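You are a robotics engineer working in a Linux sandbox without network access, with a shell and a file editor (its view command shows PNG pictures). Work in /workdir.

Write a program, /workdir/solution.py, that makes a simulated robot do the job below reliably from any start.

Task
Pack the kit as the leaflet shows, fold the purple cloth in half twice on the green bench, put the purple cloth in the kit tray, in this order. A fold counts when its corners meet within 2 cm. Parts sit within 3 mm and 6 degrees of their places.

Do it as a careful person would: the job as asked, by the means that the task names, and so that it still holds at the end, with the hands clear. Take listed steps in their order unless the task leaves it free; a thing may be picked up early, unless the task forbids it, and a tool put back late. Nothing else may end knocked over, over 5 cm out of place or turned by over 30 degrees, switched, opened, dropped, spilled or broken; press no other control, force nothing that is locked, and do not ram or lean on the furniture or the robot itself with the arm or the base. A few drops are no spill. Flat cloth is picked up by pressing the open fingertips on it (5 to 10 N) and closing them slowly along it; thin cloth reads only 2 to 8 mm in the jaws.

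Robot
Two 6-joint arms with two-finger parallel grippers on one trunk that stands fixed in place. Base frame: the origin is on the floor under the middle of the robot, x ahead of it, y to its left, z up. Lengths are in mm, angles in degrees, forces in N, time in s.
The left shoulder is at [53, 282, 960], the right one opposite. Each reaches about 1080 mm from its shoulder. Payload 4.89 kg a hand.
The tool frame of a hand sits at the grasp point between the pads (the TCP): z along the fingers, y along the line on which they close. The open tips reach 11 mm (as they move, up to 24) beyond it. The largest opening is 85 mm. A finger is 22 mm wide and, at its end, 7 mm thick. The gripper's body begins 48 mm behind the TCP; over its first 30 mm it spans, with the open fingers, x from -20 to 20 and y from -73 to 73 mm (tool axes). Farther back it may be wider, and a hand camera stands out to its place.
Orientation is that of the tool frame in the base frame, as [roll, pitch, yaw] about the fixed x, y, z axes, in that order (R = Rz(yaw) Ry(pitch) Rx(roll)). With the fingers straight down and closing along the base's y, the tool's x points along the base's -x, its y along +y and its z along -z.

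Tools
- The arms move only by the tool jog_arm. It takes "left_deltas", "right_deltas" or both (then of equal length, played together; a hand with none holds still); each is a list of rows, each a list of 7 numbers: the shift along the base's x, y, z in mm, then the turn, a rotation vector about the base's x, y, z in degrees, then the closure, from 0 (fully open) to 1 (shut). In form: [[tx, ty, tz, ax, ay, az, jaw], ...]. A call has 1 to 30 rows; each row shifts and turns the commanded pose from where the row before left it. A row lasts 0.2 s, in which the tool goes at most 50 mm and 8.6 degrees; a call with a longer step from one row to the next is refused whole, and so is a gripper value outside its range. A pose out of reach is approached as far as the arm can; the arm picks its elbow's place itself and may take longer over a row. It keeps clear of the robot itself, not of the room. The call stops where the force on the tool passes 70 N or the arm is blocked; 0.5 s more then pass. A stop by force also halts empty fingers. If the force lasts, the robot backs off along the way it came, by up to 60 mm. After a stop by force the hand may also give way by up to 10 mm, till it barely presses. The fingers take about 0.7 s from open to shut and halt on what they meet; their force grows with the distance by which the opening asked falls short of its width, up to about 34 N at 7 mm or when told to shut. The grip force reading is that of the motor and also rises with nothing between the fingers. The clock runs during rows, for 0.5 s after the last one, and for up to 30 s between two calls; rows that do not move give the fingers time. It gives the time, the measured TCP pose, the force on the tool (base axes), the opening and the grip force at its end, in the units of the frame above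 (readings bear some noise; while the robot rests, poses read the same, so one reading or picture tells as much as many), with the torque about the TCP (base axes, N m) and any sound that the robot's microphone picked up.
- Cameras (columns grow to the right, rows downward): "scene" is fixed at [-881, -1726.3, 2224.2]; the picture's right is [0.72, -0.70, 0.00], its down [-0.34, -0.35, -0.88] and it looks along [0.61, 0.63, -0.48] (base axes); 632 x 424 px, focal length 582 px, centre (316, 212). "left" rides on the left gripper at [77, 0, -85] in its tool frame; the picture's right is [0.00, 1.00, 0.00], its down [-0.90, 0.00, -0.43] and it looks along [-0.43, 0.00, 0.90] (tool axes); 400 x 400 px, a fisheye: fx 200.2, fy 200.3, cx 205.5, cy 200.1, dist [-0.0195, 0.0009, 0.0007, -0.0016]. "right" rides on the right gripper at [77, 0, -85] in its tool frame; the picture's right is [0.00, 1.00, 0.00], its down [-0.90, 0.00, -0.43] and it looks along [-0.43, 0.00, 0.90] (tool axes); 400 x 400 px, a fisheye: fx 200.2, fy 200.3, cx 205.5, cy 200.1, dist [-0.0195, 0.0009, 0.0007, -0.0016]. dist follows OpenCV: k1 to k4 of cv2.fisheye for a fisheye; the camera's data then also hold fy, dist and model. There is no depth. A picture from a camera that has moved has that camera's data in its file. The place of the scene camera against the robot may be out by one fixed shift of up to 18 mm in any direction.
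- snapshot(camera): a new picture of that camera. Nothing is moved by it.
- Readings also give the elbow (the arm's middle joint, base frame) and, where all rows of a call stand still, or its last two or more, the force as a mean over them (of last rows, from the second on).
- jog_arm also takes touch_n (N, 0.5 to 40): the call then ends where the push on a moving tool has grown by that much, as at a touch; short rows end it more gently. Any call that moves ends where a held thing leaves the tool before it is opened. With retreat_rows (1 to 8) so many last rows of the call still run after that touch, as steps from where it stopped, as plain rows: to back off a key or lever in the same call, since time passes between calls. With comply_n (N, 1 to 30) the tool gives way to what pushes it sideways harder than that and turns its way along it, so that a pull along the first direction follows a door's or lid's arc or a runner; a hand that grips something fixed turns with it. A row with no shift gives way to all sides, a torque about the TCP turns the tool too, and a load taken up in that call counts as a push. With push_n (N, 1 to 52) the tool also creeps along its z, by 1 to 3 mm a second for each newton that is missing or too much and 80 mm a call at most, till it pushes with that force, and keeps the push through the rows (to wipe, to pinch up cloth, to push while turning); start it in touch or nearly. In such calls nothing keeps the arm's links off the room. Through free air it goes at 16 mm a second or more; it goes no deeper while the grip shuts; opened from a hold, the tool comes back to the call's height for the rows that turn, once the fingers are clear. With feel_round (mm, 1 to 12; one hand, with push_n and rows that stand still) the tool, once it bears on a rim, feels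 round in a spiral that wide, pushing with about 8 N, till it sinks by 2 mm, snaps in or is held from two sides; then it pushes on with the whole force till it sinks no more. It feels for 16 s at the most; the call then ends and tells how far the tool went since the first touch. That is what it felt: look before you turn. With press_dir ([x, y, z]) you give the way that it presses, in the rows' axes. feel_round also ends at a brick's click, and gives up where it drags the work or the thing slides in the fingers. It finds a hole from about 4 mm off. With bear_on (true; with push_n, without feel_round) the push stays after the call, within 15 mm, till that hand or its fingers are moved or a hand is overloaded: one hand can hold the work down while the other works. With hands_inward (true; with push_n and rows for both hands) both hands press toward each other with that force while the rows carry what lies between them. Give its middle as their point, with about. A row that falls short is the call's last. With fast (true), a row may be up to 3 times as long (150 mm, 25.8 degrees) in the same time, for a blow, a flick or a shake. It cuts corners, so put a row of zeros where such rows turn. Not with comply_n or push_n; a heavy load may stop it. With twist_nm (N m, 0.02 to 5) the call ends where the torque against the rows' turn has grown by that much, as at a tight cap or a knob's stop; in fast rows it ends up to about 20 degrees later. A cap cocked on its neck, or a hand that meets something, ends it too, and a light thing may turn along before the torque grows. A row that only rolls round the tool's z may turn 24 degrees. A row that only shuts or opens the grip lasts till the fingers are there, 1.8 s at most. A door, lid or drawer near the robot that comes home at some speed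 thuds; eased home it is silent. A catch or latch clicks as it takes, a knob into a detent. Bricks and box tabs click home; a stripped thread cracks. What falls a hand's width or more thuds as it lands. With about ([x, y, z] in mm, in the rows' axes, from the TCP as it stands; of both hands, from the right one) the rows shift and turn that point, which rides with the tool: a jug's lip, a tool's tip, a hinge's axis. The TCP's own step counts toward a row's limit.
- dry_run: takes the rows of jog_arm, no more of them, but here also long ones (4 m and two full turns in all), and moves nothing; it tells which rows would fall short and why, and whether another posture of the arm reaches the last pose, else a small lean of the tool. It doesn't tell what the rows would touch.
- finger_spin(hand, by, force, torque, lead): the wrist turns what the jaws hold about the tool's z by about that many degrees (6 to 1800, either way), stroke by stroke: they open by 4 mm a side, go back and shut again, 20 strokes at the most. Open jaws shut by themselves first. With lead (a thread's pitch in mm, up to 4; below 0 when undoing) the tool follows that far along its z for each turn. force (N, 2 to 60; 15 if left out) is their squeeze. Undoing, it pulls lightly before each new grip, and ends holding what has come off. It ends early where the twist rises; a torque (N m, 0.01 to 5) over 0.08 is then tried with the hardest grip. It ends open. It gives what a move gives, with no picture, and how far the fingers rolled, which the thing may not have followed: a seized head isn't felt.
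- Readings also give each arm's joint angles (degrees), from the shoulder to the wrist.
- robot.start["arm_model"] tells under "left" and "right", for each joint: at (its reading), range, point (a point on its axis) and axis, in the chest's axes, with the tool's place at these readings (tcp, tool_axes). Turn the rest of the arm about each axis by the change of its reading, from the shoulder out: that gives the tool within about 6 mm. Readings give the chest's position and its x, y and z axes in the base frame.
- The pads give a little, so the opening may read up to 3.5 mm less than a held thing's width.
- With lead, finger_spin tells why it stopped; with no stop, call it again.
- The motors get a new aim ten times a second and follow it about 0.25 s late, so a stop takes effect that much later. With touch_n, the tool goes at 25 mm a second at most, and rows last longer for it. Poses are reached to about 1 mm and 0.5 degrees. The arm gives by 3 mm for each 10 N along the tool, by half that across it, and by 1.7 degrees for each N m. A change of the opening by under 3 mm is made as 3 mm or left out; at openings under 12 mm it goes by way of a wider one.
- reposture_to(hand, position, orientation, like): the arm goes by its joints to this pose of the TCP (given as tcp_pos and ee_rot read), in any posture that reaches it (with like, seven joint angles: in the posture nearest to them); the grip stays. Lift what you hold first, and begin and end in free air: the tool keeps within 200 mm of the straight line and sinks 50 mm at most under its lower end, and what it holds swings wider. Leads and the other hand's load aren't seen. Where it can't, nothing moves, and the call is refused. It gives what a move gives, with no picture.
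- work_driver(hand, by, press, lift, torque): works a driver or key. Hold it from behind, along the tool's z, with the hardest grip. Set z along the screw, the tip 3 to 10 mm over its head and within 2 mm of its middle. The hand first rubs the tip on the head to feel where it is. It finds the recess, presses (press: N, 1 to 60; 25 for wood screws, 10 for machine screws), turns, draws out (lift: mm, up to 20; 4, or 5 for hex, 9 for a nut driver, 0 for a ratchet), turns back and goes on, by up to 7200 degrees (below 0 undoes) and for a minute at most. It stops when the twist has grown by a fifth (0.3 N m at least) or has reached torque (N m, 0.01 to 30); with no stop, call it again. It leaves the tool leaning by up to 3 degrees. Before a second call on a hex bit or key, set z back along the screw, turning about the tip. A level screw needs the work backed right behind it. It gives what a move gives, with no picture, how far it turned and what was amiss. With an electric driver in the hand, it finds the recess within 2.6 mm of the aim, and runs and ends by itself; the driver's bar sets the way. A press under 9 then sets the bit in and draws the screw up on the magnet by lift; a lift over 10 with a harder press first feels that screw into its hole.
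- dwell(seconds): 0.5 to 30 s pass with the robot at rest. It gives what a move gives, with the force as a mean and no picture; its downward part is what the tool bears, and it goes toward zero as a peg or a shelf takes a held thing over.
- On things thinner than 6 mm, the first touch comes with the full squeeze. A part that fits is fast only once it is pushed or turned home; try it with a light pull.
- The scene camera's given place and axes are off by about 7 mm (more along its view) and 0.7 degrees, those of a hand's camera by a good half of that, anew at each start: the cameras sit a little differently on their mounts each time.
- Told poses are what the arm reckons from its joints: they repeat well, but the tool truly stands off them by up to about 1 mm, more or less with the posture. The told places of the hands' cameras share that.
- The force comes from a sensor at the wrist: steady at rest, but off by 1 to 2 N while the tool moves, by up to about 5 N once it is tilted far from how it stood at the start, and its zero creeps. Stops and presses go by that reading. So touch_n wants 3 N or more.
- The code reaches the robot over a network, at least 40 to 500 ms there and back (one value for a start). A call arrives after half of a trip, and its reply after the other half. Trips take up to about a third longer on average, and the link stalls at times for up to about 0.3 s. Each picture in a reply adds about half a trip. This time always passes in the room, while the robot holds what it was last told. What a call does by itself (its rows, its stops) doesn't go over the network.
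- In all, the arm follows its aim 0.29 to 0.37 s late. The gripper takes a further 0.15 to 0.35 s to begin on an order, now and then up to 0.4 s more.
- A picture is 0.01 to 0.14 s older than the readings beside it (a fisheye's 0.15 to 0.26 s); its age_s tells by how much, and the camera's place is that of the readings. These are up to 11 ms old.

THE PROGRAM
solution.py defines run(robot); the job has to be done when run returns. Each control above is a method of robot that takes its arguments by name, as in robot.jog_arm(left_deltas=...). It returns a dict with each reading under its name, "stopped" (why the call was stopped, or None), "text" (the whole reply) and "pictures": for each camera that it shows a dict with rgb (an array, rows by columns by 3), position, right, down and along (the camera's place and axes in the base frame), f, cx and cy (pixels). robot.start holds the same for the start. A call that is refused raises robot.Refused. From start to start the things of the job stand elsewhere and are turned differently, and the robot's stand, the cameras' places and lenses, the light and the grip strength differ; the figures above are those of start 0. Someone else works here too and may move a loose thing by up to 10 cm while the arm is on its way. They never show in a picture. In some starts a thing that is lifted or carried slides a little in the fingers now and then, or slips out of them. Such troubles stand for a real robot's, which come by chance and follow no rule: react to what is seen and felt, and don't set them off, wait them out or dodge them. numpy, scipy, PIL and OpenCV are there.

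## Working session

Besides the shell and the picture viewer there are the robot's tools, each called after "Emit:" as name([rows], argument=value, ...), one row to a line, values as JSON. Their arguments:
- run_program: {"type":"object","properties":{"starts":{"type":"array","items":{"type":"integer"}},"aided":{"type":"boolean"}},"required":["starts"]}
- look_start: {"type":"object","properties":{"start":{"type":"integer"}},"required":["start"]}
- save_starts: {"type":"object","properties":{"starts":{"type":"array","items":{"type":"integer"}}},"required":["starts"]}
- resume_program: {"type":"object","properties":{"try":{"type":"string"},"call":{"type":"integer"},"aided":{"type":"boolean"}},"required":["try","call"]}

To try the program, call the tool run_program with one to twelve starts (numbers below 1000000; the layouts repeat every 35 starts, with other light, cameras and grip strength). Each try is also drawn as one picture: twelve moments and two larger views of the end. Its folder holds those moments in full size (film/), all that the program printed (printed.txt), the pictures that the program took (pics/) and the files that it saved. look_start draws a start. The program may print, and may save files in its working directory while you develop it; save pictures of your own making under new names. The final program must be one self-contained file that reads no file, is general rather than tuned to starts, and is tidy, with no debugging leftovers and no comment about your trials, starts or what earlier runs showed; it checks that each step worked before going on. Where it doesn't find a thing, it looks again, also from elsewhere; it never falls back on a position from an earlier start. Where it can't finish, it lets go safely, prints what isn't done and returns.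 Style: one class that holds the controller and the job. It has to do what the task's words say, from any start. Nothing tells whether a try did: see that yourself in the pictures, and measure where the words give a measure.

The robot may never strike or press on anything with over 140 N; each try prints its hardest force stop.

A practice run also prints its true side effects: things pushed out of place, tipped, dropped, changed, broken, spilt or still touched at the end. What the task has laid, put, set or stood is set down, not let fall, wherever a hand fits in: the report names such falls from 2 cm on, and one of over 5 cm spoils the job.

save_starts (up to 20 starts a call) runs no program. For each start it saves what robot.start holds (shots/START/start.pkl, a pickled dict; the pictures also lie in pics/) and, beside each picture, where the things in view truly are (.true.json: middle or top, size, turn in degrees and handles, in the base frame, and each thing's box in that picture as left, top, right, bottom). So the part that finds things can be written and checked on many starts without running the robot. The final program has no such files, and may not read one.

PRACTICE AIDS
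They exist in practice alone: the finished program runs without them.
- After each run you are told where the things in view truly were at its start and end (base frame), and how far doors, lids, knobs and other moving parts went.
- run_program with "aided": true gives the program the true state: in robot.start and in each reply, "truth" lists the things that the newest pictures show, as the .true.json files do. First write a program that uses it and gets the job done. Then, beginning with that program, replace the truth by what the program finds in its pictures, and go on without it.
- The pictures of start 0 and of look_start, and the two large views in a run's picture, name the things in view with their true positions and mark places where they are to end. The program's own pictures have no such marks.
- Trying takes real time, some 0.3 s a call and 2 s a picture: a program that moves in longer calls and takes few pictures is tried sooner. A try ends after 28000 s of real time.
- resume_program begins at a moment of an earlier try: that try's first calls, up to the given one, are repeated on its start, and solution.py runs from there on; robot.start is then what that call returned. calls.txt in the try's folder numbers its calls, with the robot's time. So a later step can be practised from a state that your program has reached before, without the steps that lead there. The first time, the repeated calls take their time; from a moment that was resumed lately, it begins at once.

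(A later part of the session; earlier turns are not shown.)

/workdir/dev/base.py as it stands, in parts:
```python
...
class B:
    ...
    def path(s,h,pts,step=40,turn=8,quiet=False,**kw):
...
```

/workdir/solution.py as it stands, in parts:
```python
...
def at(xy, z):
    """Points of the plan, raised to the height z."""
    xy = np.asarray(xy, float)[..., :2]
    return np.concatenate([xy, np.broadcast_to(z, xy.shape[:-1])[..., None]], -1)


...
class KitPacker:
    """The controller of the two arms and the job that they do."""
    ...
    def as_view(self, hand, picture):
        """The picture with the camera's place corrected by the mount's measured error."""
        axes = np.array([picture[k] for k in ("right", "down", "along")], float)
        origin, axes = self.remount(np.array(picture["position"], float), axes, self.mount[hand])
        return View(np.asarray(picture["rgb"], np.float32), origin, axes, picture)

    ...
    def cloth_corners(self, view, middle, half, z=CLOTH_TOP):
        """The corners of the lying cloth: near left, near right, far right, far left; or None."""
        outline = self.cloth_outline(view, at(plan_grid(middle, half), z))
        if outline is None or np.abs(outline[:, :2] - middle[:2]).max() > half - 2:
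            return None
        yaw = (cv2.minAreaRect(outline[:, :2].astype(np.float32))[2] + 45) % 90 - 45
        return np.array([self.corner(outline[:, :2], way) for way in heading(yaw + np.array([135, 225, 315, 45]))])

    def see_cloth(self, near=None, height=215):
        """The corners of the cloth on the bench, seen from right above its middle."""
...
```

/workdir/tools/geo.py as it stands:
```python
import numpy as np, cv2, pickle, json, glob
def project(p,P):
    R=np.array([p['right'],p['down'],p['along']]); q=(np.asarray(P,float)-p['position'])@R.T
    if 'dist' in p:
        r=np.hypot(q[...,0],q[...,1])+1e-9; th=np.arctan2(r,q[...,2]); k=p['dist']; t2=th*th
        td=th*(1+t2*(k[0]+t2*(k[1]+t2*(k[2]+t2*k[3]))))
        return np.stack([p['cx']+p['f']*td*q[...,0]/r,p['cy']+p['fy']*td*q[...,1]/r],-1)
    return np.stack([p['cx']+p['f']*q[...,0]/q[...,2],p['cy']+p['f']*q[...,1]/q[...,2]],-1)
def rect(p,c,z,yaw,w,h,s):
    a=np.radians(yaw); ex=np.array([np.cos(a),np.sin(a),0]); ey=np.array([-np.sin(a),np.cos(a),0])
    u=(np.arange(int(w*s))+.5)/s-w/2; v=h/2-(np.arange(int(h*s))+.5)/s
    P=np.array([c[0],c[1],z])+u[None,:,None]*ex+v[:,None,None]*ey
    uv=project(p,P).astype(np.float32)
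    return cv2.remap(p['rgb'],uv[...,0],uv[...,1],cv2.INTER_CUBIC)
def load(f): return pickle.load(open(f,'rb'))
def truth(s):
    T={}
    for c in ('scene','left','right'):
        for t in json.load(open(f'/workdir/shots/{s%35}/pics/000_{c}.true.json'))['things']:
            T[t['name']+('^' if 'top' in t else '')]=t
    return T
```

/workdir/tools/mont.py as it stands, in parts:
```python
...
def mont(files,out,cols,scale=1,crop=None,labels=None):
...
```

Emit:
run_program(starts=[41,45,38,56,66,1,5,13,17,19,24,27], aided=true)

```text
start 41: the program ran to its end; ended at 231 s after 126 calls; force stops 0; side effects: none; picture: runs/057_start41/film.png
truly, at the start (base frame, mm): kit tray middle [830.0, 59.0, 769.0], turned -89.0 degrees; short black spool middle [931.0, -146.0, 766.0], turned 156.0 degrees; short red spool middle [837.0, -202.0, 766.0], turned 90.0 degrees; short teal spool middle [833.0, -123.0, 766.0], turned -69.0 degrees; short purple spool middle [706.0, -272.0, 766.0], turned 120.0 degrees; short white spool middle [929.0, -294.0, 766.0], turned -123.0 degrees; yellow bead tube middle [694.0, -192.0, 768.0], turned 175.0 degrees; pink bead tube middle [945.0, -220.0, 768.0], turned -1.0 degrees; blue bead tube middle [753.0, -367.0, 768.0], turned 132.0 degrees; orange bead tube middle [704.0, -147.0, 768.0], turned 87.0 degrees; green bead tube middle [764.0, -269.0, 768.0], turned -136.0 degrees; purple cloth middle [851.0, 364.0, 741.0], its own corners [[701.0, 489.0, 741.0], [724.0, 231.0, 741.0], [986.0, 245.0, 741.0], [966.0, 504.0, 741.0]], 100% lying open; green bench top [925.0, 260.0, 740.0], turned -90.0 degrees; kit tray top [771.0, 58.0, 745.0], turned -89.0 degrees
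truly, at the end (base frame, mm): kit tray middle [830.0, 59.0, 769.0], turned -89.0 degrees; short black spool middle [931.0, -146.0, 766.0], turned 156.0 degrees; short red spool middle [837.0, -202.0, 766.0], turned 90.0 degrees; short teal spool middle [833.0, -123.0, 766.0], turned -69.0 degrees; short purple spool middle [706.0, -272.0, 766.0], turned 120.0 degrees; short white spool middle [929.0, -294.0, 766.0], turned -123.0 degrees; yellow bead tube middle [694.0, -192.0, 768.0], turned 175.0 degrees; pink bead tube middle [945.0, -220.0, 768.0], turned -1.0 degrees; blue bead tube middle [753.0, -367.0, 768.0], turned 132.0 degrees; orange bead tube middle [704.0, -147.0, 768.0], turned 87.0 degrees; green bead tube middle [764.0, -269.0, 768.0], turned -136.0 degrees; purple cloth middle [692.0, 347.0, 744.0], its own corners [[625.0, 396.0, 732.0], [628.0, 386.0, 738.0], [621.0, 388.0, 737.0], [615.0, 391.0, 736.0]], 29% lying open; green bench top [925.0, 260.0, 740.0], turned -90.0 degrees; kit tray top [771.0, 58.0, 745.0], turned -89.0 degrees
f2 11 ~~~~~^^^^^^^^^^^^^^^^^^^^^^^^^^^^^^^^^^
  File "solution.py", line 1414, in probe
    s.rec(tag, **k)
    ~~~~~^^^^^^^^^^
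  File "solution.py", line 1406, in rec
    if tag in LOG: LOG[tag + '_' + str(LOG[tag]['call'])] = LOG.pop(tag)
                                       ~~~^^^^^
KeyError: 'edge'

start 45: the program ran to its end; ended at 247 s after 125 calls; force stops 0; side effects: none; picture: runs/057_start45/film.png
truly, at the start (base frame, mm): kit tray middle [791.0, 38.0, 769.0], turned -93.0 degrees; short black spool middle [895.0, -338.0, 766.0], turned 108.0 degrees; short red spool middle [867.0, -174.0, 766.0], turned 144.0 degrees; short teal spool middle [696.0, -343.0, 766.0], turned 77.0 degrees; short purple spool middle [648.0, -268.0, 766.0], turned 132.0 degrees; short white spool middle [841.0, -240.0, 766.0], turned 33.0 degrees; yellow bead tube middle [751.0, -342.0, 768.0], turned 59.0 degrees; pink bead tube middle [799.0, -136.0, 768.0], turned 101.0 degrees; blue bead tube middle [728.0, -137.0, 768.0], turned -158.0 degrees; orange bead tube middle [622.0, -151.0, 768.0], turned 170.0 degrees; green bead tube middle [781.0, -206.0, 768.0], turned 111.0 degrees; purple cloth middle [824.0, 364.0, 741.0], its own corners [[697.0, 511.0, 741.0], [676.0, 252.0, 741.0], [939.0, 226.0, 741.0], [960.0, 484.0, 741.0]], 100% lying open; green bench top [875.0, 260.0, 740.0], turned -90.0 degrees; kit tray top [732.0, 41.0, 745.0], turned -93.0 degrees
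truly, at the end (base frame, mm): kit tray middle [791.0, 38.0, 769.0], turned -93.0 degrees; short black spool middle [895.0, -338.0, 766.0], turned 108.0 degrees; short red spool middle [867.0, -174.0, 766.0], turned 144.0 degrees; short teal spool middle [696.0, -343.0, 766.0], turned 77.0 degrees; short purple spool middle [648.0, -268.0, 766.0], turned 132.0 degrees; short white spool middle [841.0, -240.0, 766.0], turned 33.0 degrees; yellow bead tube middle [751.0, -342.0, 768.0], turned 59.0 degrees; pink bead tube middle [799.0, -136.0, 768.0], turned 101.0 degrees; blue bead tube middle [728.0, -137.0, 768.0], turned -158.0 degrees; orange bead tube middle [622.0, -151.0, 768.0], turned 170.0 degrees; green bead tube middle [781.0, -206.0, 768.0], turned 111.0 degrees; purple cloth middle [639.0, 328.0, 744.0], its own corners [[570.0, 377.0, 729.0], [573.0, 368.0, 735.0], [571.0, 370.0, 738.0], [564.0, 373.0, 737.0]], 28% lying open; green bench top [875.0, 260.0, 740.0], turned -90.0 degrees; kit tray top [732.0, 41.0, 745.0], turned -93.0 degrees
f2 10 ~~~~~^^^^^^^^^^^^^^^^^^^^^^^^^^^^^^^^^^
  File "solution.py", line 1414, in probe
    s.rec(tag, **k)
    ~~~~~^^^^^^^^^^
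  File "solution.py", line 1406, in rec
    if tag in LOG: LOG[tag + '_' + str(LOG[tag]['call'])] = LOG.pop(tag)
                                       ~~~^^^^^
KeyError: 'edge'

start 38: the program ran to its end; ended at 231 s after 127 calls; force stops 0; side effects: none; picture: runs/057_start38/film.png
truly, at the start (base frame, mm): kit tray middle [780.0, 107.0, 769.0], turned -92.0 degrees; short black spool middle [815.0, -190.0, 766.0], turned 113.0 degrees; short red spool middle [784.0, -66.0, 766.0], turned 127.0 degrees; short teal spool middle [698.0, -227.0, 766.0], turned -17.0 degrees; short purple spool middle [847.0, -83.0, 766.0], turned 129.0 degrees; short white spool middle [766.0, -130.0, 766.0], turned -72.0 degrees; yellow bead tube middle [904.0, -166.0, 768.0], turned 63.0 degrees; pink bead tube middle [843.0, -263.0, 768.0], turned -50.0 degrees; blue bead tube middle [669.0, -52.0, 768.0], turned 122.0 degrees; orange bead tube middle [636.0, -245.0, 768.0], turned -24.0 degrees; green bead tube middle [847.0, -136.0, 768.0], turned 96.0 degrees; purple cloth middle [833.0, 392.0, 741.0], its own corners [[661.0, 483.0, 741.0], [736.0, 234.0, 741.0], [990.0, 305.0, 741.0], [916.0, 553.0, 741.0]], 100% lying open; green bench top [875.0, 310.0, 740.0], turned -90.0 degrees; kit tray top [721.0, 109.0, 745.0], turned -92.0 degrees
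truly, at the end (base frame, mm): kit tray middle [780.0, 107.0, 769.0], turned -92.0 degrees; short black spool middle [815.0, -190.0, 766.0], turned 113.0 degrees; short red spool middle [784.0, -66.0, 766.0], turned 127.0 degrees; short teal spool middle [698.0, -227.0, 766.0], turned -17.0 degrees; short purple spool middle [847.0, -83.0, 766.0], turned 129.0 degrees; short white spool middle [766.0, -130.0, 766.0], turned -72.0 degrees; yellow bead tube middle [904.0, -166.0, 768.0], turned 63.0 degrees; pink bead tube middle [843.0, -263.0, 768.0], turned -50.0 degrees; blue bead tube middle [669.0, -52.0, 768.0], turned 122.0 degrees; orange bead tube middle [636.0, -245.0, 768.0], turned -24.0 degrees; green bead tube middle [847.0, -136.0, 768.0], turned 96.0 degrees; purple cloth middle [642.0, 389.0, 743.0], its own corners [[569.0, 435.0, 728.0], [573.0, 429.0, 731.0], [571.0, 439.0, 735.0], [569.0, 436.0, 735.0]], 29% lying open; green bench top [875.0, 310.0, 740.0], turned -90.0 degrees; kit tray top [721.0, 109.0, 745.0], turned -92.0 degrees
f2 8 ~~~~~^^^^^^^^^^^^^^^^^^^^^^^^^^^^^^^^^^
  File "solution.py", line 1414, in probe
    s.rec(tag, **k)
    ~~~~~^^^^^^^^^^
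  File "solution.py", line 1406, in rec
    if tag in LOG: LOG[tag + '_' + str(LOG[tag]['call'])] = LOG.pop(tag)
                                       ~~~^^^^^
KeyError: 'edge'

start 56: the program ran to its end; ended at 248 s after 130 calls; force stops 0; side effects: none; picture: runs/057_start56/film.png
truly, at the start (base frame, mm): kit tray middle [772.0, 56.0, 769.0], turned -94.0 degrees; short black spool middle [687.0, -272.0, 766.0], turned 71.0 degrees; short red spool middle [807.0, -346.0, 766.0], turned 11.0 degrees; short teal spool middle [834.0, -208.0, 766.0], turned 9.0 degrees; short purple spool middle [638.0, -180.0, 766.0], turned 80.0 degrees; short white spool middle [645.0, -344.0, 766.0], turned -116.0 degrees; yellow bead tube middle [753.0, -266.0, 768.0], turned -42.0 degrees; pink bead tube middle [795.0, -103.0, 768.0], turned -164.0 degrees; blue bead tube middle [888.0, -270.0, 768.0], turned 97.0 degrees; orange bead tube middle [848.0, -114.0, 768.0], turned 116.0 degrees; green bead tube middle [749.0, -113.0, 768.0], turned 20.0 degrees; purple cloth middle [789.0, 372.0, 741.0], its own corners [[635.0, 491.0, 741.0], [666.0, 233.0, 741.0], [929.0, 259.0, 741.0], [898.0, 516.0, 741.0]], 100% lying open; green bench top [875.0, 260.0, 740.0], turned -90.0 degrees; kit tray top [713.0, 61.0, 745.0], turned -94.0 degrees
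truly, at the end (base frame, mm): kit tray middle [772.0, 56.0, 769.0], turned -94.0 degrees; short black spool middle [687.0, -272.0, 766.0], turned 71.0 degrees; short red spool middle [807.0, -346.0, 766.0], turned 11.0 degrees; short teal spool middle [834.0, -208.0, 766.0], turned 9.0 degrees; short purple spool middle [638.0, -180.0, 766.0], turned 80.0 degrees; short white spool middle [645.0, -344.0, 766.0], turned -116.0 degrees; yellow bead tube middle [753.0, -266.0, 768.0], turned -42.0 degrees; pink bead tube middle [795.0, -103.0, 768.0], turned -164.0 degrees; blue bead tube middle [888.0, -270.0, 768.0], turned 97.0 degrees; orange bead tube middle [848.0, -114.0, 768.0], turned 116.0 degrees; green bead tube middle [749.0, -113.0, 768.0], turned 20.0 degrees; purple cloth middle [644.0, 349.0, 743.0], its own corners [[570.0, 399.0, 729.0], [575.0, 391.0, 733.0], [571.0, 398.0, 735.0], [568.0, 394.0, 735.0]], 28% lying open; green bench top [875.0, 260.0, 740.0], turned -90.0 degrees; kit tray top [713.0, 61.0, 745.0], turned -94.0 degrees
f2 11 ~~~~~^^^^^^^^^^^^^^^^^^^^^^^^^^^^^^^^^^
  File "solution.py", line 1414, in probe
    s.rec(tag, **k)
    ~~~~~^^^^^^^^^^
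  File "solution.py", line 1406, in rec
    if tag in LOG: LOG[tag + '_' + str(LOG[tag]['call'])] = LOG.pop(tag)
                                       ~~~^^^^^
KeyError: 'edge'

start 66: the program ran to its end; ended at 243 s after 126 calls; force stops 0; side effects: none; picture: runs/057_start66/film.png
truly, at the start (base frame, mm): kit tray middle [815.0, 64.0, 769.0], turned 85.0 degrees; short black spool middle [781.0, -122.0, 766.0], turned 81.0 degrees; short red spool middle [871.0, -189.0, 766.0], turned -40.0 degrees; short teal spool middle [752.0, -213.0, 766.0], turned 163.0 degrees; short purple spool middle [761.0, -299.0, 766.0], turned -76.0 degrees; short white spool middle [894.0, -336.0, 766.0], turned 95.0 degrees; yellow bead tube middle [958.0, -102.0, 768.0], turned 110.0 degrees; pink bead tube middle [828.0, -313.0, 768.0], turned 161.0 degrees; blue bead tube middle [953.0, -168.0, 768.0], turned -77.0 degrees; orange bead tube middle [863.0, -132.0, 768.0], turned -77.0 degrees; green bead tube middle [726.0, -102.0, 768.0], turned -80.0 degrees; purple cloth middle [816.0, 399.0, 741.0], its own corners [[676.0, 536.0, 741.0], [677.0, 276.0, 741.0], [941.0, 271.0, 741.0], [941.0, 530.0, 741.0]], 100% lying open; green bench top [925.0, 260.0, 740.0], turned -90.0 degrees; kit tray top [874.0, 59.0, 745.0], turned 85.0 degrees
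truly, at the end (base frame, mm): kit tray middle [815.0, 64.0, 769.0], turned 85.0 degrees; short black spool middle [781.0, -122.0, 766.0], turned 81.0 degrees; short red spool middle [871.0, -189.0, 766.0], turned -40.0 degrees; short teal spool middle [752.0, -213.0, 766.0], turned 163.0 degrees; short purple spool middle [761.0, -299.0, 766.0], turned -76.0 degrees; short white spool middle [894.0, -336.0, 766.0], turned 95.0 degrees; yellow bead tube middle [958.0, -102.0, 768.0], turned 110.0 degrees; pink bead tube middle [828.0, -313.0, 768.0], turned 161.0 degrees; blue bead tube middle [953.0, -168.0, 768.0], turned -77.0 degrees; orange bead tube middle [863.0, -132.0, 768.0], turned -77.0 degrees; green bead tube middle [726.0, -102.0, 768.0], turned -80.0 degrees; purple cloth middle [692.0, 352.0, 743.0], its own corners [[622.0, 399.0, 728.0], [626.0, 391.0, 732.0], [620.0, 402.0, 731.0], [618.0, 397.0, 733.0]], 29% lying open; green bench top [925.0, 260.0, 740.0], turned -90.0 degrees; kit tray top [874.0, 59.0, 745.0], turned 85.0 degrees
f2 10 ~~~~~^^^^^^^^^^^^^^^^^^^^^^^^^^^^^^^^^^
  File "solution.py", line 1414, in probe
    s.rec(tag, **k)
    ~~~~~^^^^^^^^^^
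  File "solution.py", line 1406, in rec
    if tag in LOG: LOG[tag + '_' + str(LOG[tag]['call'])] = LOG.pop(tag)
                                       ~~~^^^^^
KeyError: 'edge'

start 1: the program ran to its end; ended at 247 s after 127 calls; force stops 0; side effects: none; picture: runs/057_start1/film.png
truly, at the start (base frame, mm): kit tray middle [843.0, 102.0, 769.0], turned -89.0 degrees; short black spool middle [767.0, -217.0, 766.0], turned 97.0 degrees; short red spool middle [715.0, -76.0, 766.0], turned 35.0 degrees; short teal spool middle [851.0, -225.0, 766.0], turned 170.0 degrees; short purple spool middle [852.0, -59.0, 766.0], turned -93.0 degrees; short white spool middle [896.0, -139.0, 766.0], turned 13.0 degrees; yellow bead tube middle [943.0, -86.0, 768.0], turned 76.0 degrees; pink bead tube middle [680.0, -253.0, 768.0], turned -59.0 degrees; blue bead tube middle [693.0, -130.0, 768.0], turned -16.0 degrees; orange bead tube middle [941.0, -188.0, 768.0], turned -2.0 degrees; green bead tube middle [706.0, -196.0, 768.0], turned -98.0 degrees; purple cloth middle [845.0, 407.0, 741.0], its own corners [[691.0, 527.0, 741.0], [721.0, 269.0, 742.0], [984.0, 294.0, 741.0], [955.0, 551.0, 741.0]], 100% lying open; green bench top [925.0, 310.0, 740.0], turned -90.0 degrees; kit tray top [784.0, 101.0, 745.0], turned -89.0 degrees
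truly, at the end (base frame, mm): kit tray middle [843.0, 102.0, 769.0], turned -89.0 degrees; short black spool middle [767.0, -217.0, 766.0], turned 97.0 degrees; short red spool middle [715.0, -76.0, 766.0], turned 35.0 degrees; short teal spool middle [851.0, -225.0, 766.0], turned 170.0 degrees; short purple spool middle [852.0, -59.0, 766.0], turned -93.0 degrees; short white spool middle [896.0, -139.0, 766.0], turned 13.0 degrees; yellow bead tube middle [943.0, -86.0, 768.0], turned 76.0 degrees; pink bead tube middle [680.0, -253.0, 768.0], turned -59.0 degrees; blue bead tube middle [693.0, -130.0, 768.0], turned -16.0 degrees; orange bead tube middle [941.0, -188.0, 768.0], turned -2.0 degrees; green bead tube middle [706.0, -196.0, 768.0], turned -98.0 degrees; purple cloth middle [692.0, 380.0, 744.0], its own corners [[621.0, 421.0, 730.0], [624.0, 413.0, 734.0], [622.0, 423.0, 734.0], [616.0, 425.0, 732.0]], 29% lying open; green bench top [925.0, 310.0, 740.0], turned -90.0 degrees; kit tray top [784.0, 101.0, 745.0], turned -89.0 degrees
f2 9 ~~~~~^^^^^^^^^^^^^^^^^^^^^^^^^^^^^^^^^^
  File "solution.py", line 1414, in probe
    s.rec(tag, **k)
    ~~~~~^^^^^^^^^^
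  File "solution.py", line 1406, in rec
    if tag in LOG: LOG[tag + '_' + str(LOG[tag]['call'])] = LOG.pop(tag)
                                       ~~~^^^^^
KeyError: 'edge'

start 5: the program ran to its end; ended at 270 s after 133 calls; force stops 0; side effects: none; picture: runs/057_start5/film.png
truly, at the start (base frame, mm): kit tray middle [769.0, 120.0, 769.0], turned -88.0 degrees; short black spool middle [808.0, -188.0, 766.0], turned 63.0 degrees; short red spool middle [881.0, -42.0, 766.0], turned 159.0 degrees; short teal spool middle [700.0, -291.0, 766.0], turned -154.0 degrees; short purple spool middle [782.0, -41.0, 766.0], turned 101.0 degrees; short white spool middle [712.0, -53.0, 766.0], turned 93.0 degrees; yellow bead tube middle [780.0, -110.0, 768.0], turned -165.0 degrees; pink bead tube middle [661.0, -132.0, 768.0], turned 7.0 degrees; blue bead tube middle [732.0, -184.0, 768.0], turned 63.0 degrees; orange bead tube middle [772.0, -270.0, 768.0], turned 158.0 degrees; green bead tube middle [659.0, -43.0, 768.0], turned -127.0 degrees; purple cloth middle [780.0, 447.0, 741.0], its own corners [[643.0, 586.0, 741.0], [641.0, 326.0, 741.0], [904.0, 317.0, 741.0], [907.0, 576.0, 741.0]], 100% lying open; green bench top [875.0, 310.0, 740.0], turned -90.0 degrees; kit tray top [711.0, 117.0, 745.0], turned -88.0 degrees
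truly, at the end (base frame, mm): kit tray middle [769.0, 120.0, 769.0], turned -88.0 degrees; short black spool middle [808.0, -188.0, 766.0], turned 63.0 degrees; short red spool middle [881.0, -42.0, 766.0], turned 159.0 degrees; short teal spool middle [700.0, -291.0, 766.0], turned -154.0 degrees; short purple spool middle [782.0, -41.0, 766.0], turned 101.0 degrees; short white spool middle [712.0, -53.0, 766.0], turned 93.0 degrees; yellow bead tube middle [780.0, -110.0, 768.0], turned -165.0 degrees; pink bead tube middle [661.0, -132.0, 768.0], turned 7.0 degrees; blue bead tube middle [732.0, -184.0, 768.0], turned 63.0 degrees; orange bead tube middle [772.0, -270.0, 768.0], turned 158.0 degrees; green bead tube middle [659.0, -43.0, 768.0], turned -127.0 degrees; purple cloth middle [642.0, 409.0, 743.0], its own corners [[572.0, 462.0, 727.0], [575.0, 451.0, 731.0], [575.0, 465.0, 736.0], [565.0, 447.0, 730.0]], 28% lying open; green bench top [875.0, 310.0, 740.0], turned -90.0 degrees; kit tray top [711.0, 117.0, 745.0], turned -88.0 degrees
f2 16 ~~~~~^^^^^^^^^^^^^^^^^^^^^^^^^^^^^^^^^^
  File "solution.py", line 1414, in probe
    s.rec(tag, **k)
    ~~~~~^^^^^^^^^^
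  File "solution.py", line 1406, in rec
    if tag in LOG: LOG[tag + '_' + str(LOG[tag]['call'])] = LOG.pop(tag)
                                       ~~~^^^^^
KeyError: 'edge'

start 13: the program ran to its end; ended at 256 s after 131 calls; force stops 0; side effects: none; picture: runs/057_start13/film.png
truly, at the start (base frame, mm): kit tray middle [783.0, 112.0, 769.0], turned -88.0 degrees; short black spool middle [900.0, -197.0, 766.0], turned -44.0 degrees; short red spool middle [671.0, -99.0, 766.0], turned -89.0 degrees; short teal spool middle [915.0, -287.0, 766.0], turned -9.0 degrees; short purple spool middle [756.0, -126.0, 766.0], turned 64.0 degrees; short white spool middle [699.0, -291.0, 766.0], turned -132.0 degrees; yellow bead tube middle [863.0, -48.0, 768.0], turned 137.0 degrees; pink bead tube middle [755.0, -59.0, 768.0], turned -87.0 degrees; blue bead tube middle [822.0, -291.0, 768.0], turned 13.0 degrees; orange bead tube middle [756.0, -227.0, 768.0], turned -50.0 degrees; green bead tube middle [839.0, -138.0, 768.0], turned -128.0 degrees; purple cloth middle [789.0, 409.0, 741.0], its own corners [[698.0, 582.0, 741.0], [619.0, 334.0, 741.0], [869.0, 249.0, 741.0], [948.0, 495.0, 741.0]], 100% lying open; green bench top [875.0, 310.0, 740.0], turned -90.0 degrees; kit tray top [724.0, 111.0, 745.0], turned -88.0 degrees
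truly, at the end (base frame, mm): kit tray middle [783.0, 112.0, 769.0], turned -88.0 degrees; short black spool middle [900.0, -197.0, 766.0], turned -44.0 degrees; short red spool middle [671.0, -99.0, 766.0], turned -89.0 degrees; short teal spool middle [915.0, -287.0, 766.0], turned -9.0 degrees; short purple spool middle [756.0, -126.0, 766.0], turned 64.0 degrees; short white spool middle [699.0, -291.0, 766.0], turned -132.0 degrees; yellow bead tube middle [863.0, -48.0, 768.0], turned 137.0 degrees; pink bead tube middle [755.0, -59.0, 768.0], turned -87.0 degrees; blue bead tube middle [822.0, -291.0, 768.0], turned 13.0 degrees; orange bead tube middle [756.0, -227.0, 768.0], turned -50.0 degrees; green bead tube middle [839.0, -138.0, 768.0], turned -128.0 degrees; purple cloth middle [640.0, 397.0, 744.0], its own corners [[570.0, 441.0, 726.0], [571.0, 431.0, 735.0], [572.0, 440.0, 737.0], [565.0, 442.0, 736.0]], 28% lying open; green bench top [875.0, 310.0, 740.0], turned -90.0 degrees; kit tray top [724.0, 111.0, 745.0], turned -88.0 degrees
f2 15 ~~~~~^^^^^^^^^^^^^^^^^^^^^^^^^^^^^^^^^^
  File "solution.py", line 1414, in probe
    s.rec(tag, **k)
    ~~~~~^^^^^^^^^^
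  File "solution.py", line 1406, in rec
    if tag in LOG: LOG[tag + '_' + str(LOG[tag]['call'])] = LOG.pop(tag)
                                       ~~~^^^^^
KeyError: 'edge'

start 17: the program ran to its end; ended at 253 s after 129 calls; force stops 0; side effects: none; picture: runs/057_start17/film.png
truly, at the start (base frame, mm): kit tray middle [786.0, 123.0, 769.0], turned -90.0 degrees; short black spool middle [785.0, -109.0, 766.0], turned -142.0 degrees; short red spool middle [836.0, -277.0, 766.0], turned -172.0 degrees; short teal spool middle [802.0, -211.0, 766.0], turned -119.0 degrees; short purple spool middle [897.0, -197.0, 766.0], turned -46.0 degrees; short white spool middle [651.0, -244.0, 766.0], turned 100.0 degrees; yellow bead tube middle [729.0, -199.0, 768.0], turned 129.0 degrees; pink bead tube middle [820.0, -53.0, 768.0], turned 63.0 degrees; blue bead tube middle [716.0, -112.0, 768.0], turned 80.0 degrees; orange bead tube middle [655.0, -145.0, 768.0], turned 86.0 degrees; green bead tube middle [652.0, -87.0, 768.0], turned -129.0 degrees; purple cloth middle [816.0, 399.0, 741.0], its own corners [[705.0, 559.0, 741.0], [658.0, 303.0, 742.0], [916.0, 250.0, 741.0], [964.0, 503.0, 741.0]], 100% lying open; green bench top [875.0, 310.0, 740.0], turned -90.0 degrees; kit tray top [727.0, 124.0, 745.0], turned -90.0 degrees
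truly, at the end (base frame, mm): kit tray middle [786.0, 123.0, 769.0], turned -90.0 degrees; short black spool middle [785.0, -109.0, 766.0], turned -142.0 degrees; short red spool middle [836.0, -277.0, 766.0], turned -172.0 degrees; short teal spool middle [802.0, -211.0, 766.0], turned -119.0 degrees; short purple spool middle [897.0, -197.0, 766.0], turned -46.0 degrees; short white spool middle [651.0, -244.0, 766.0], turned 100.0 degrees; yellow bead tube middle [729.0, -199.0, 768.0], turned 129.0 degrees; pink bead tube middle [820.0, -53.0, 768.0], turned 63.0 degrees; blue bead tube middle [716.0, -112.0, 768.0], turned 80.0 degrees; orange bead tube middle [655.0, -145.0, 768.0], turned 86.0 degrees; green bead tube middle [652.0, -87.0, 768.0], turned -129.0 degrees; purple cloth middle [643.0, 403.0, 743.0], its own corners [[569.0, 450.0, 726.0], [571.0, 444.0, 733.0], [573.0, 453.0, 739.0], [569.0, 448.0, 738.0]], 28% lying open; green bench top [875.0, 310.0, 740.0], turned -90.0 degrees; kit tray top [727.0, 124.0, 745.0], turned -90.0 degrees
f2 9 ~~~~~^^^^^^^^^^^^^^^^^^^^^^^^^^^^^^^^^^
  File "solution.py", line 1414, in probe
    s.rec(tag, **k)
    ~~~~~^^^^^^^^^^
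  File "solution.py", line 1406, in rec
    if tag in LOG: LOG[tag + '_' + str(LOG[tag]['call'])] = LOG.pop(tag)
                                       ~~~^^^^^
KeyError: 'edge'

start 19: the program ran to its end; ended at 70 s after 48 calls; force stops 0; side effects: none; picture: runs/057_start19/film.png
truly, at the start (base frame, mm): kit tray middle [794.0, 153.0, 769.0], turned -89.0 degrees; short black spool middle [906.0, -82.0, 766.0], turned -172.0 degrees; short red spool middle [666.0, -83.0, 766.0], turned 117.0 degrees; short teal spool middle [812.0, -11.0, 766.0], turned -9.0 degrees; short purple spool middle [735.0, -158.0, 766.0], turned 8.0 degrees; short white spool middle [835.0, -136.0, 766.0], turned 156.0 degrees; yellow bead tube middle [717.0, -101.0, 768.0], turned 90.0 degrees; pink bead tube middle [649.0, -212.0, 768.0], turned -147.0 degrees; blue bead tube middle [745.0, -23.0, 768.0], turned -159.0 degrees; orange bead tube middle [877.0, -223.0, 768.0], turned 124.0 degrees; green bead tube middle [896.0, -8.0, 768.0], turned -170.0 degrees; purple cloth middle [820.0, 468.0, 741.0], its own corners [[729.0, 640.0, 741.0], [651.0, 392.0, 741.0], [900.0, 307.0, 741.0], [979.0, 555.0, 741.0]], 100% lying open; green bench top [875.0, 360.0, 740.0], turned -90.0 degrees; kit tray top [735.0, 152.0, 745.0], turned -89.0 degrees
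truly, at the end (base frame, mm): kit tray middle [794.0, 153.0, 769.0], turned -89.0 degrees; short black spool middle [906.0, -82.0, 766.0], turned -172.0 degrees; short red spool middle [666.0, -83.0, 766.0], turned 117.0 degrees; short teal spool middle [812.0, -11.0, 766.0], turned -9.0 degrees; short purple spool middle [735.0, -158.0, 766.0], turned 8.0 degrees; short white spool middle [835.0, -136.0, 766.0], turned 156.0 degrees; yellow bead tube middle [717.0, -101.0, 768.0], turned 90.0 degrees; pink bead tube middle [649.0, -212.0, 768.0], turned -147.0 degrees; blue bead tube middle [745.0, -23.0, 768.0], turned -159.0 degrees; orange bead tube middle [877.0, -223.0, 768.0], turned 124.0 degrees; green bead tube middle [896.0, -8.0, 768.0], turned -170.0 degrees; purple cloth middle [741.0, 482.0, 740.0], its own corners [[679.0, 667.0, 741.0], [572.0, 434.0, 718.0], [793.0, 312.0, 741.0], [913.0, 542.0, 741.0]], 100% lying open; green bench top [875.0, 360.0, 740.0], turned -90.0 degrees; kit tray top [735.0, 152.0, 745.0], turned -89.0 degrees
ridge [265.3, 263.0, 245.1, 259.8] ridge [265.0, 265.9, 213.0, 260.3]     corners = self.lay_out(middle, turned, near)
  File "solution.py", line 1424, in lay_out
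    c = KitPacker.lay_out(s, *a); s.rec('flat', seen=c); return c
  File "solution.py", line 1047, in lay_out
    raise Failure("the cloth does not lie open")
<run_path>.Failure: the cloth does not lie open

start 24: the program ran to its end; ended at 253 s after 132 calls; force stops 0; side effects: none; picture: runs/057_start24/film.png
truly, at the start (base frame, mm): kit tray middle [782.0, 113.0, 769.0], turned -91.0 degrees; short black spool middle [760.0, -217.0, 766.0], turned 50.0 degrees; short red spool middle [899.0, -223.0, 766.0], turned -30.0 degrees; short teal spool middle [866.0, -53.0, 766.0], turned -95.0 degrees; short purple spool middle [820.0, -243.0, 766.0], turned 166.0 degrees; short white spool middle [658.0, -46.0, 766.0], turned -44.0 degrees; yellow bead tube middle [775.0, -115.0, 768.0], turned -23.0 degrees; pink bead tube middle [676.0, -141.0, 768.0], turned 113.0 degrees; blue bead tube middle [845.0, -139.0, 768.0], turned 167.0 degrees; orange bead tube middle [690.0, -222.0, 768.0], turned -56.0 degrees; green bead tube middle [681.0, -292.0, 768.0], turned 74.0 degrees; purple cloth middle [793.0, 403.0, 741.0], its own corners [[615.0, 482.0, 741.0], [708.0, 239.0, 741.0], [955.0, 329.0, 741.0], [864.0, 570.0, 741.0]], 100% lying open; green bench top [875.0, 310.0, 740.0], turned -90.0 degrees; kit tray top [723.0, 114.0, 745.0], turned -91.0 degrees
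truly, at the end (base frame, mm): kit tray middle [782.0, 113.0, 769.0], turned -91.0 degrees; short black spool middle [760.0, -217.0, 766.0], turned 50.0 degrees; short red spool middle [899.0, -223.0, 766.0], turned -30.0 degrees; short teal spool middle [866.0, -53.0, 766.0], turned -95.0 degrees; short purple spool middle [820.0, -243.0, 766.0], turned 166.0 degrees; short white spool middle [658.0, -46.0, 766.0], turned -44.0 degrees; yellow bead tube middle [775.0, -115.0, 768.0], turned -23.0 degrees; pink bead tube middle [676.0, -141.0, 768.0], turned 113.0 degrees; blue bead tube middle [845.0, -139.0, 768.0], turned 167.0 degrees; orange bead tube middle [690.0, -222.0, 768.0], turned -56.0 degrees; green bead tube middle [681.0, -292.0, 768.0], turned 74.0 degrees; purple cloth middle [641.0, 400.0, 743.0], its own corners [[570.0, 446.0, 725.0], [573.0, 439.0, 729.0], [570.0, 449.0, 731.0], [567.0, 444.0, 734.0]], 28% lying open; green bench top [875.0, 310.0, 740.0], turned -90.0 degrees; kit tray top [723.0, 114.0, 745.0], turned -91.0 degrees
f2 7 ~~~~~^^^^^^^^^^^^^^^^^^^^^^^^^^^^^^^^^^
  File "solution.py", line 1414, in probe
    s.rec(tag, **k)
    ~~~~~^^^^^^^^^^
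  File "solution.py", line 1406, in rec
    if tag in LOG: LOG[tag + '_' + str(LOG[tag]['call'])] = LOG.pop(tag)
                                       ~~~^^^^^
KeyError: 'edge'

start 27: the program ran to its end; ended at 271 s after 131 calls; force stops 0; side effects: none; picture: runs/057_start27/film.png
truly, at the start (base frame, mm): kit tray middle [783.0, 138.0, 769.0], turned -89.0 degrees; short black spool middle [661.0, -210.0, 766.0], turned -77.0 degrees; short red spool middle [797.0, -153.0, 766.0], turned 89.0 degrees; short teal spool middle [717.0, -148.0, 766.0], turned -82.0 degrees; short purple spool middle [749.0, -47.0, 766.0], turned 110.0 degrees; short white spool middle [902.0, -240.0, 766.0], turned -95.0 degrees; yellow bead tube middle [871.0, -42.0, 768.0], turned 177.0 degrees; pink bead tube middle [811.0, -29.0, 768.0], turned 32.0 degrees; blue bead tube middle [739.0, -207.0, 768.0], turned -152.0 degrees; orange bead tube middle [856.0, -113.0, 768.0], turned 129.0 degrees; green bead tube middle [920.0, -109.0, 768.0], turned 77.0 degrees; purple cloth middle [785.0, 463.0, 741.0], its own corners [[656.0, 609.0, 741.0], [640.0, 350.0, 744.0], [902.0, 327.0, 741.0], [920.0, 585.0, 741.0]], 100% lying open; green bench top [875.0, 360.0, 740.0], turned -90.0 degrees; kit tray top [724.0, 137.0, 745.0], turned -89.0 degrees
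truly, at the end (base frame, mm): kit tray middle [783.0, 138.0, 769.0], turned -89.0 degrees; short black spool middle [661.0, -210.0, 766.0], turned -77.0 degrees; short red spool middle [797.0, -153.0, 766.0], turned 89.0 degrees; short teal spool middle [717.0, -148.0, 766.0], turned -82.0 degrees; short purple spool middle [749.0, -47.0, 766.0], turned 110.0 degrees; short white spool middle [902.0, -240.0, 766.0], turned -95.0 degrees; yellow bead tube middle [871.0, -42.0, 768.0], turned 177.0 degrees; pink bead tube middle [811.0, -29.0, 768.0], turned 32.0 degrees; blue bead tube middle [739.0, -207.0, 768.0], turned -152.0 degrees; orange bead tube middle [856.0, -113.0, 768.0], turned 129.0 degrees; green bead tube middle [920.0, -109.0, 768.0], turned 77.0 degrees; purple cloth middle [642.0, 413.0, 743.0], its own corners [[568.0, 461.0, 728.0], [571.0, 452.0, 735.0], [574.0, 466.0, 737.0], [572.0, 463.0, 738.0]], 29% lying open; green bench top [875.0, 360.0, 740.0], turned -90.0 degrees; kit tray top [724.0, 137.0, 745.0], turned -89.0 degrees
f2 13 ~~~~~^^^^^^^^^^^^^^^^^^^^^^^^^^^^^^^^^^
  File "solution.py", line 1414, in probe
    s.rec(tag, **k)
    ~~~~~^^^^^^^^^^
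  File "solution.py", line 1406, in rec
    if tag in LOG: LOG[tag + '_' + str(LOG[tag]['call'])] = LOG.pop(tag)
                                       ~~~^^^^^
KeyError: 'edge'
```

```bash
cd /workdir; sed -i "s/if tag in LOG: LOG\[tag + '_' + str(LOG\[tag\]\['call'\])\] = LOG.pop(tag)/if tag in LOG: old = LOG.pop(tag); LOG[tag + '_' + str(old['call'])] = old/" src/x1.py; python tools/lg.py fold 057 | sed 's/{[^}]*}//; s/| up [^f]*/|/; s/| open [^|]*//' | cut -c1-300; python - <<'E'
import sys,glob,pickle; sys.path[:0]=['/workdir/tools','/workdir']
from geo import *; from mont import mont
import solution as S
ims=[];labs=[]
for f in sorted(glob.glob(f'/workdir/runs/057_start19/v*see_cloth.pkl')):
    p=pickle.load(open(f,'rb')); k=S.KitPacker.__new__(S.KitPacker); k.mount={'left':p['mount']}; v=k.as_view('left',p); c=k.cloth_corners(v,v.origin,330)
    im=np.ascontiguousarray(p['rgb']).copy(); q=load(f)
    if c is not None:
        for u in project(q,S.at(c,741)): cv2.circle(im,tuple(int(x) for x in u),3,(255,255,0),-1)
    ims.append(im); labs.append(f.split('/')[-1][:4])
    t=[t for t in p['truth'] if t['name']=='purple cloth']; print(labs[-1],t and (t[0]['own_corners'],t[0]['top_z']), c.round().tolist())
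mont(ims,'/workdir/tmp/a.png',3,1,labels=labs)
E
```

```text
057_1  gaps 15 20 20 15 half -3 -2 f1 1 -6 | 3 -7 | flap err -1 | took -24 21 -15 |ferr 3 2 | laid 15 22 22 fmov 0 0 | f2 20 31 -12 | top-bot 4 -0 03 3 3 0 12 8 2 -1 = 9
057_13  gaps 16 20 16 20 half -2 -3 f1 2 -7 | 3 -8 | flap err -0 | took -20 19 -15 |ferr 4 0 | laid 14 19 20 fmov 0 0 | f2 23 28 -11 | top-bot 6 -6 03 -2 5 1 12 11 2 -1 = 15
057_17  gaps 17 17 17 17 half -1 -2 f1 0 -4 | 5 -6 | flap err -1 | took -19 18 -11 |ferr 2 3 | laid 11 19 19 fmov 0 0 | f2 20 27 -10 | top-bot 0 -4 03 -2 3 0 12 7 4 -1 = 9
057_24  gaps 15 19 19 19 half -2 -0 f1 2 -4 | 3 -6 | flap err -1 | took -22 20 -16 |ferr 2 1 | laid 15 20 21 fmov 0 0 | f2 20 30 -11 | top-bot 2 -2 03 -1 1 1 12 7 2 -1 = 7
057_27  gaps 17 17 17 17 half -2 -6 f1 3 -6 | 4 -10 | flap err 0 | took -21 19 -14 |ferr 3 1 | laid 12 19 20 fmov 0 0 | f2 23 25 -12 | top-bot 6 -8 03 -1 2 1 12 9 3 -1 = 13
057_38  gaps 17 17 17 17 half -2 -1 f1 1 -4 | 4 -6 | flap err -0 | took -22 20 -13 |ferr 2 3 | laid 12 20 21 fmov 0 0 | f2 20 29 -11 | top-bot 4 -2 03 0 1 1 12 7 3 -1 = 8
057_41  gaps 15 15 15 15 half -1 -2 f1 3 -7 | 3 -11 | flap err 1 | took -22 20 -13 |ferr 6 3 | laid 12 20 21 fmov 0 0 | f2 15 35 -11 | top-bot 1 5 03 1 3 1 12 11 3 -1 = 11
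057_45  gaps 15 19 15 19 half -3 1 f1 3 -5 | 4 -9 | flap err 2 | took -21 18 -16 |ferr 4 3 | laid 15 19 20 fmov 2 1 | f2 16 33 -11 | top-bot -1 1 03 1 5 0 12 9 3 -1 = 10
057_5  gaps 16 16 16 16 half -5 -3 f1 5 -9 | 2 -10 | flap err 1 | took -21 20 -13 |ferr 4 2 | laid 12 21 20 fmov 0 0 | f2 18 39 -11 | top-bot 1 -0 03 -11 11 0 12 11 2 -1 = 16
057_56  gaps 17 21 17 21 half -2 -6 f1 4 -6 | 5 -9 | flap err -2 | took -24 23 -13 |ferr 4 2 | laid 11 23 24 fmov 0 0 | f2 19 37 -11 | top-bot 2 2 03 -1 3 1 12 10 4 -1 = 11
057_66  gaps 19 17 19 19 half -1 -5 f1 4 -7 | 2 -10 | flap err -0 | took -22 20 -12 |ferr 4 4 | laid 11 20 22 fmov 0 0 | f2 20 32 -11 | top-bot 3 2 03 -2 2 0 12 10 2 -1 = 10
v006 ([[729.0, 640.0, 741.0], [651.0, 392.0, 741.0], [900.0, 307.0, 741.0], [979.0, 555.0, 741.0]], 744.0) [[731.0, 639.0], [650.0, 391.0], [900.0, 306.0], [980.0, 553.0]]
v007 ([[729.0, 640.0, 741.0], [651.0, 392.0, 741.0], [900.0, 307.0, 741.0], [979.0, 555.0, 741.0]], 744.0) [[730.0, 641.0], [663.0, 387.0], [901.0, 308.0], [981.0, 554.0]]
v009 ([[729.0, 640.0, 741.0], [651.0, 392.0, 741.0], [900.0, 307.0, 741.0], [979.0, 555.0, 741.0]], 744.0) [[730.0, 640.0], [668.0, 385.0], [900.0, 307.0], [980.0, 554.0]]
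v010 ([[712.0, 647.0, 741.0], [623.0, 402.0, 741.0], [867.0, 307.0, 741.0], [958.0, 550.0, 741.0]], 744.0) [[713.0, 646.0], [669.0, 384.0], [868.0, 306.0], [959.0, 550.0]]
v011 ([[679.0, 667.0, 741.0], [572.0, 434.0, 718.0], [793.0, 312.0, 741.0], [913.0, 542.0, 741.0]], 745.0) [[679.0, 666.0], [650.0, 378.0], [794.0, 310.0], [914.0, 542.0]]
```

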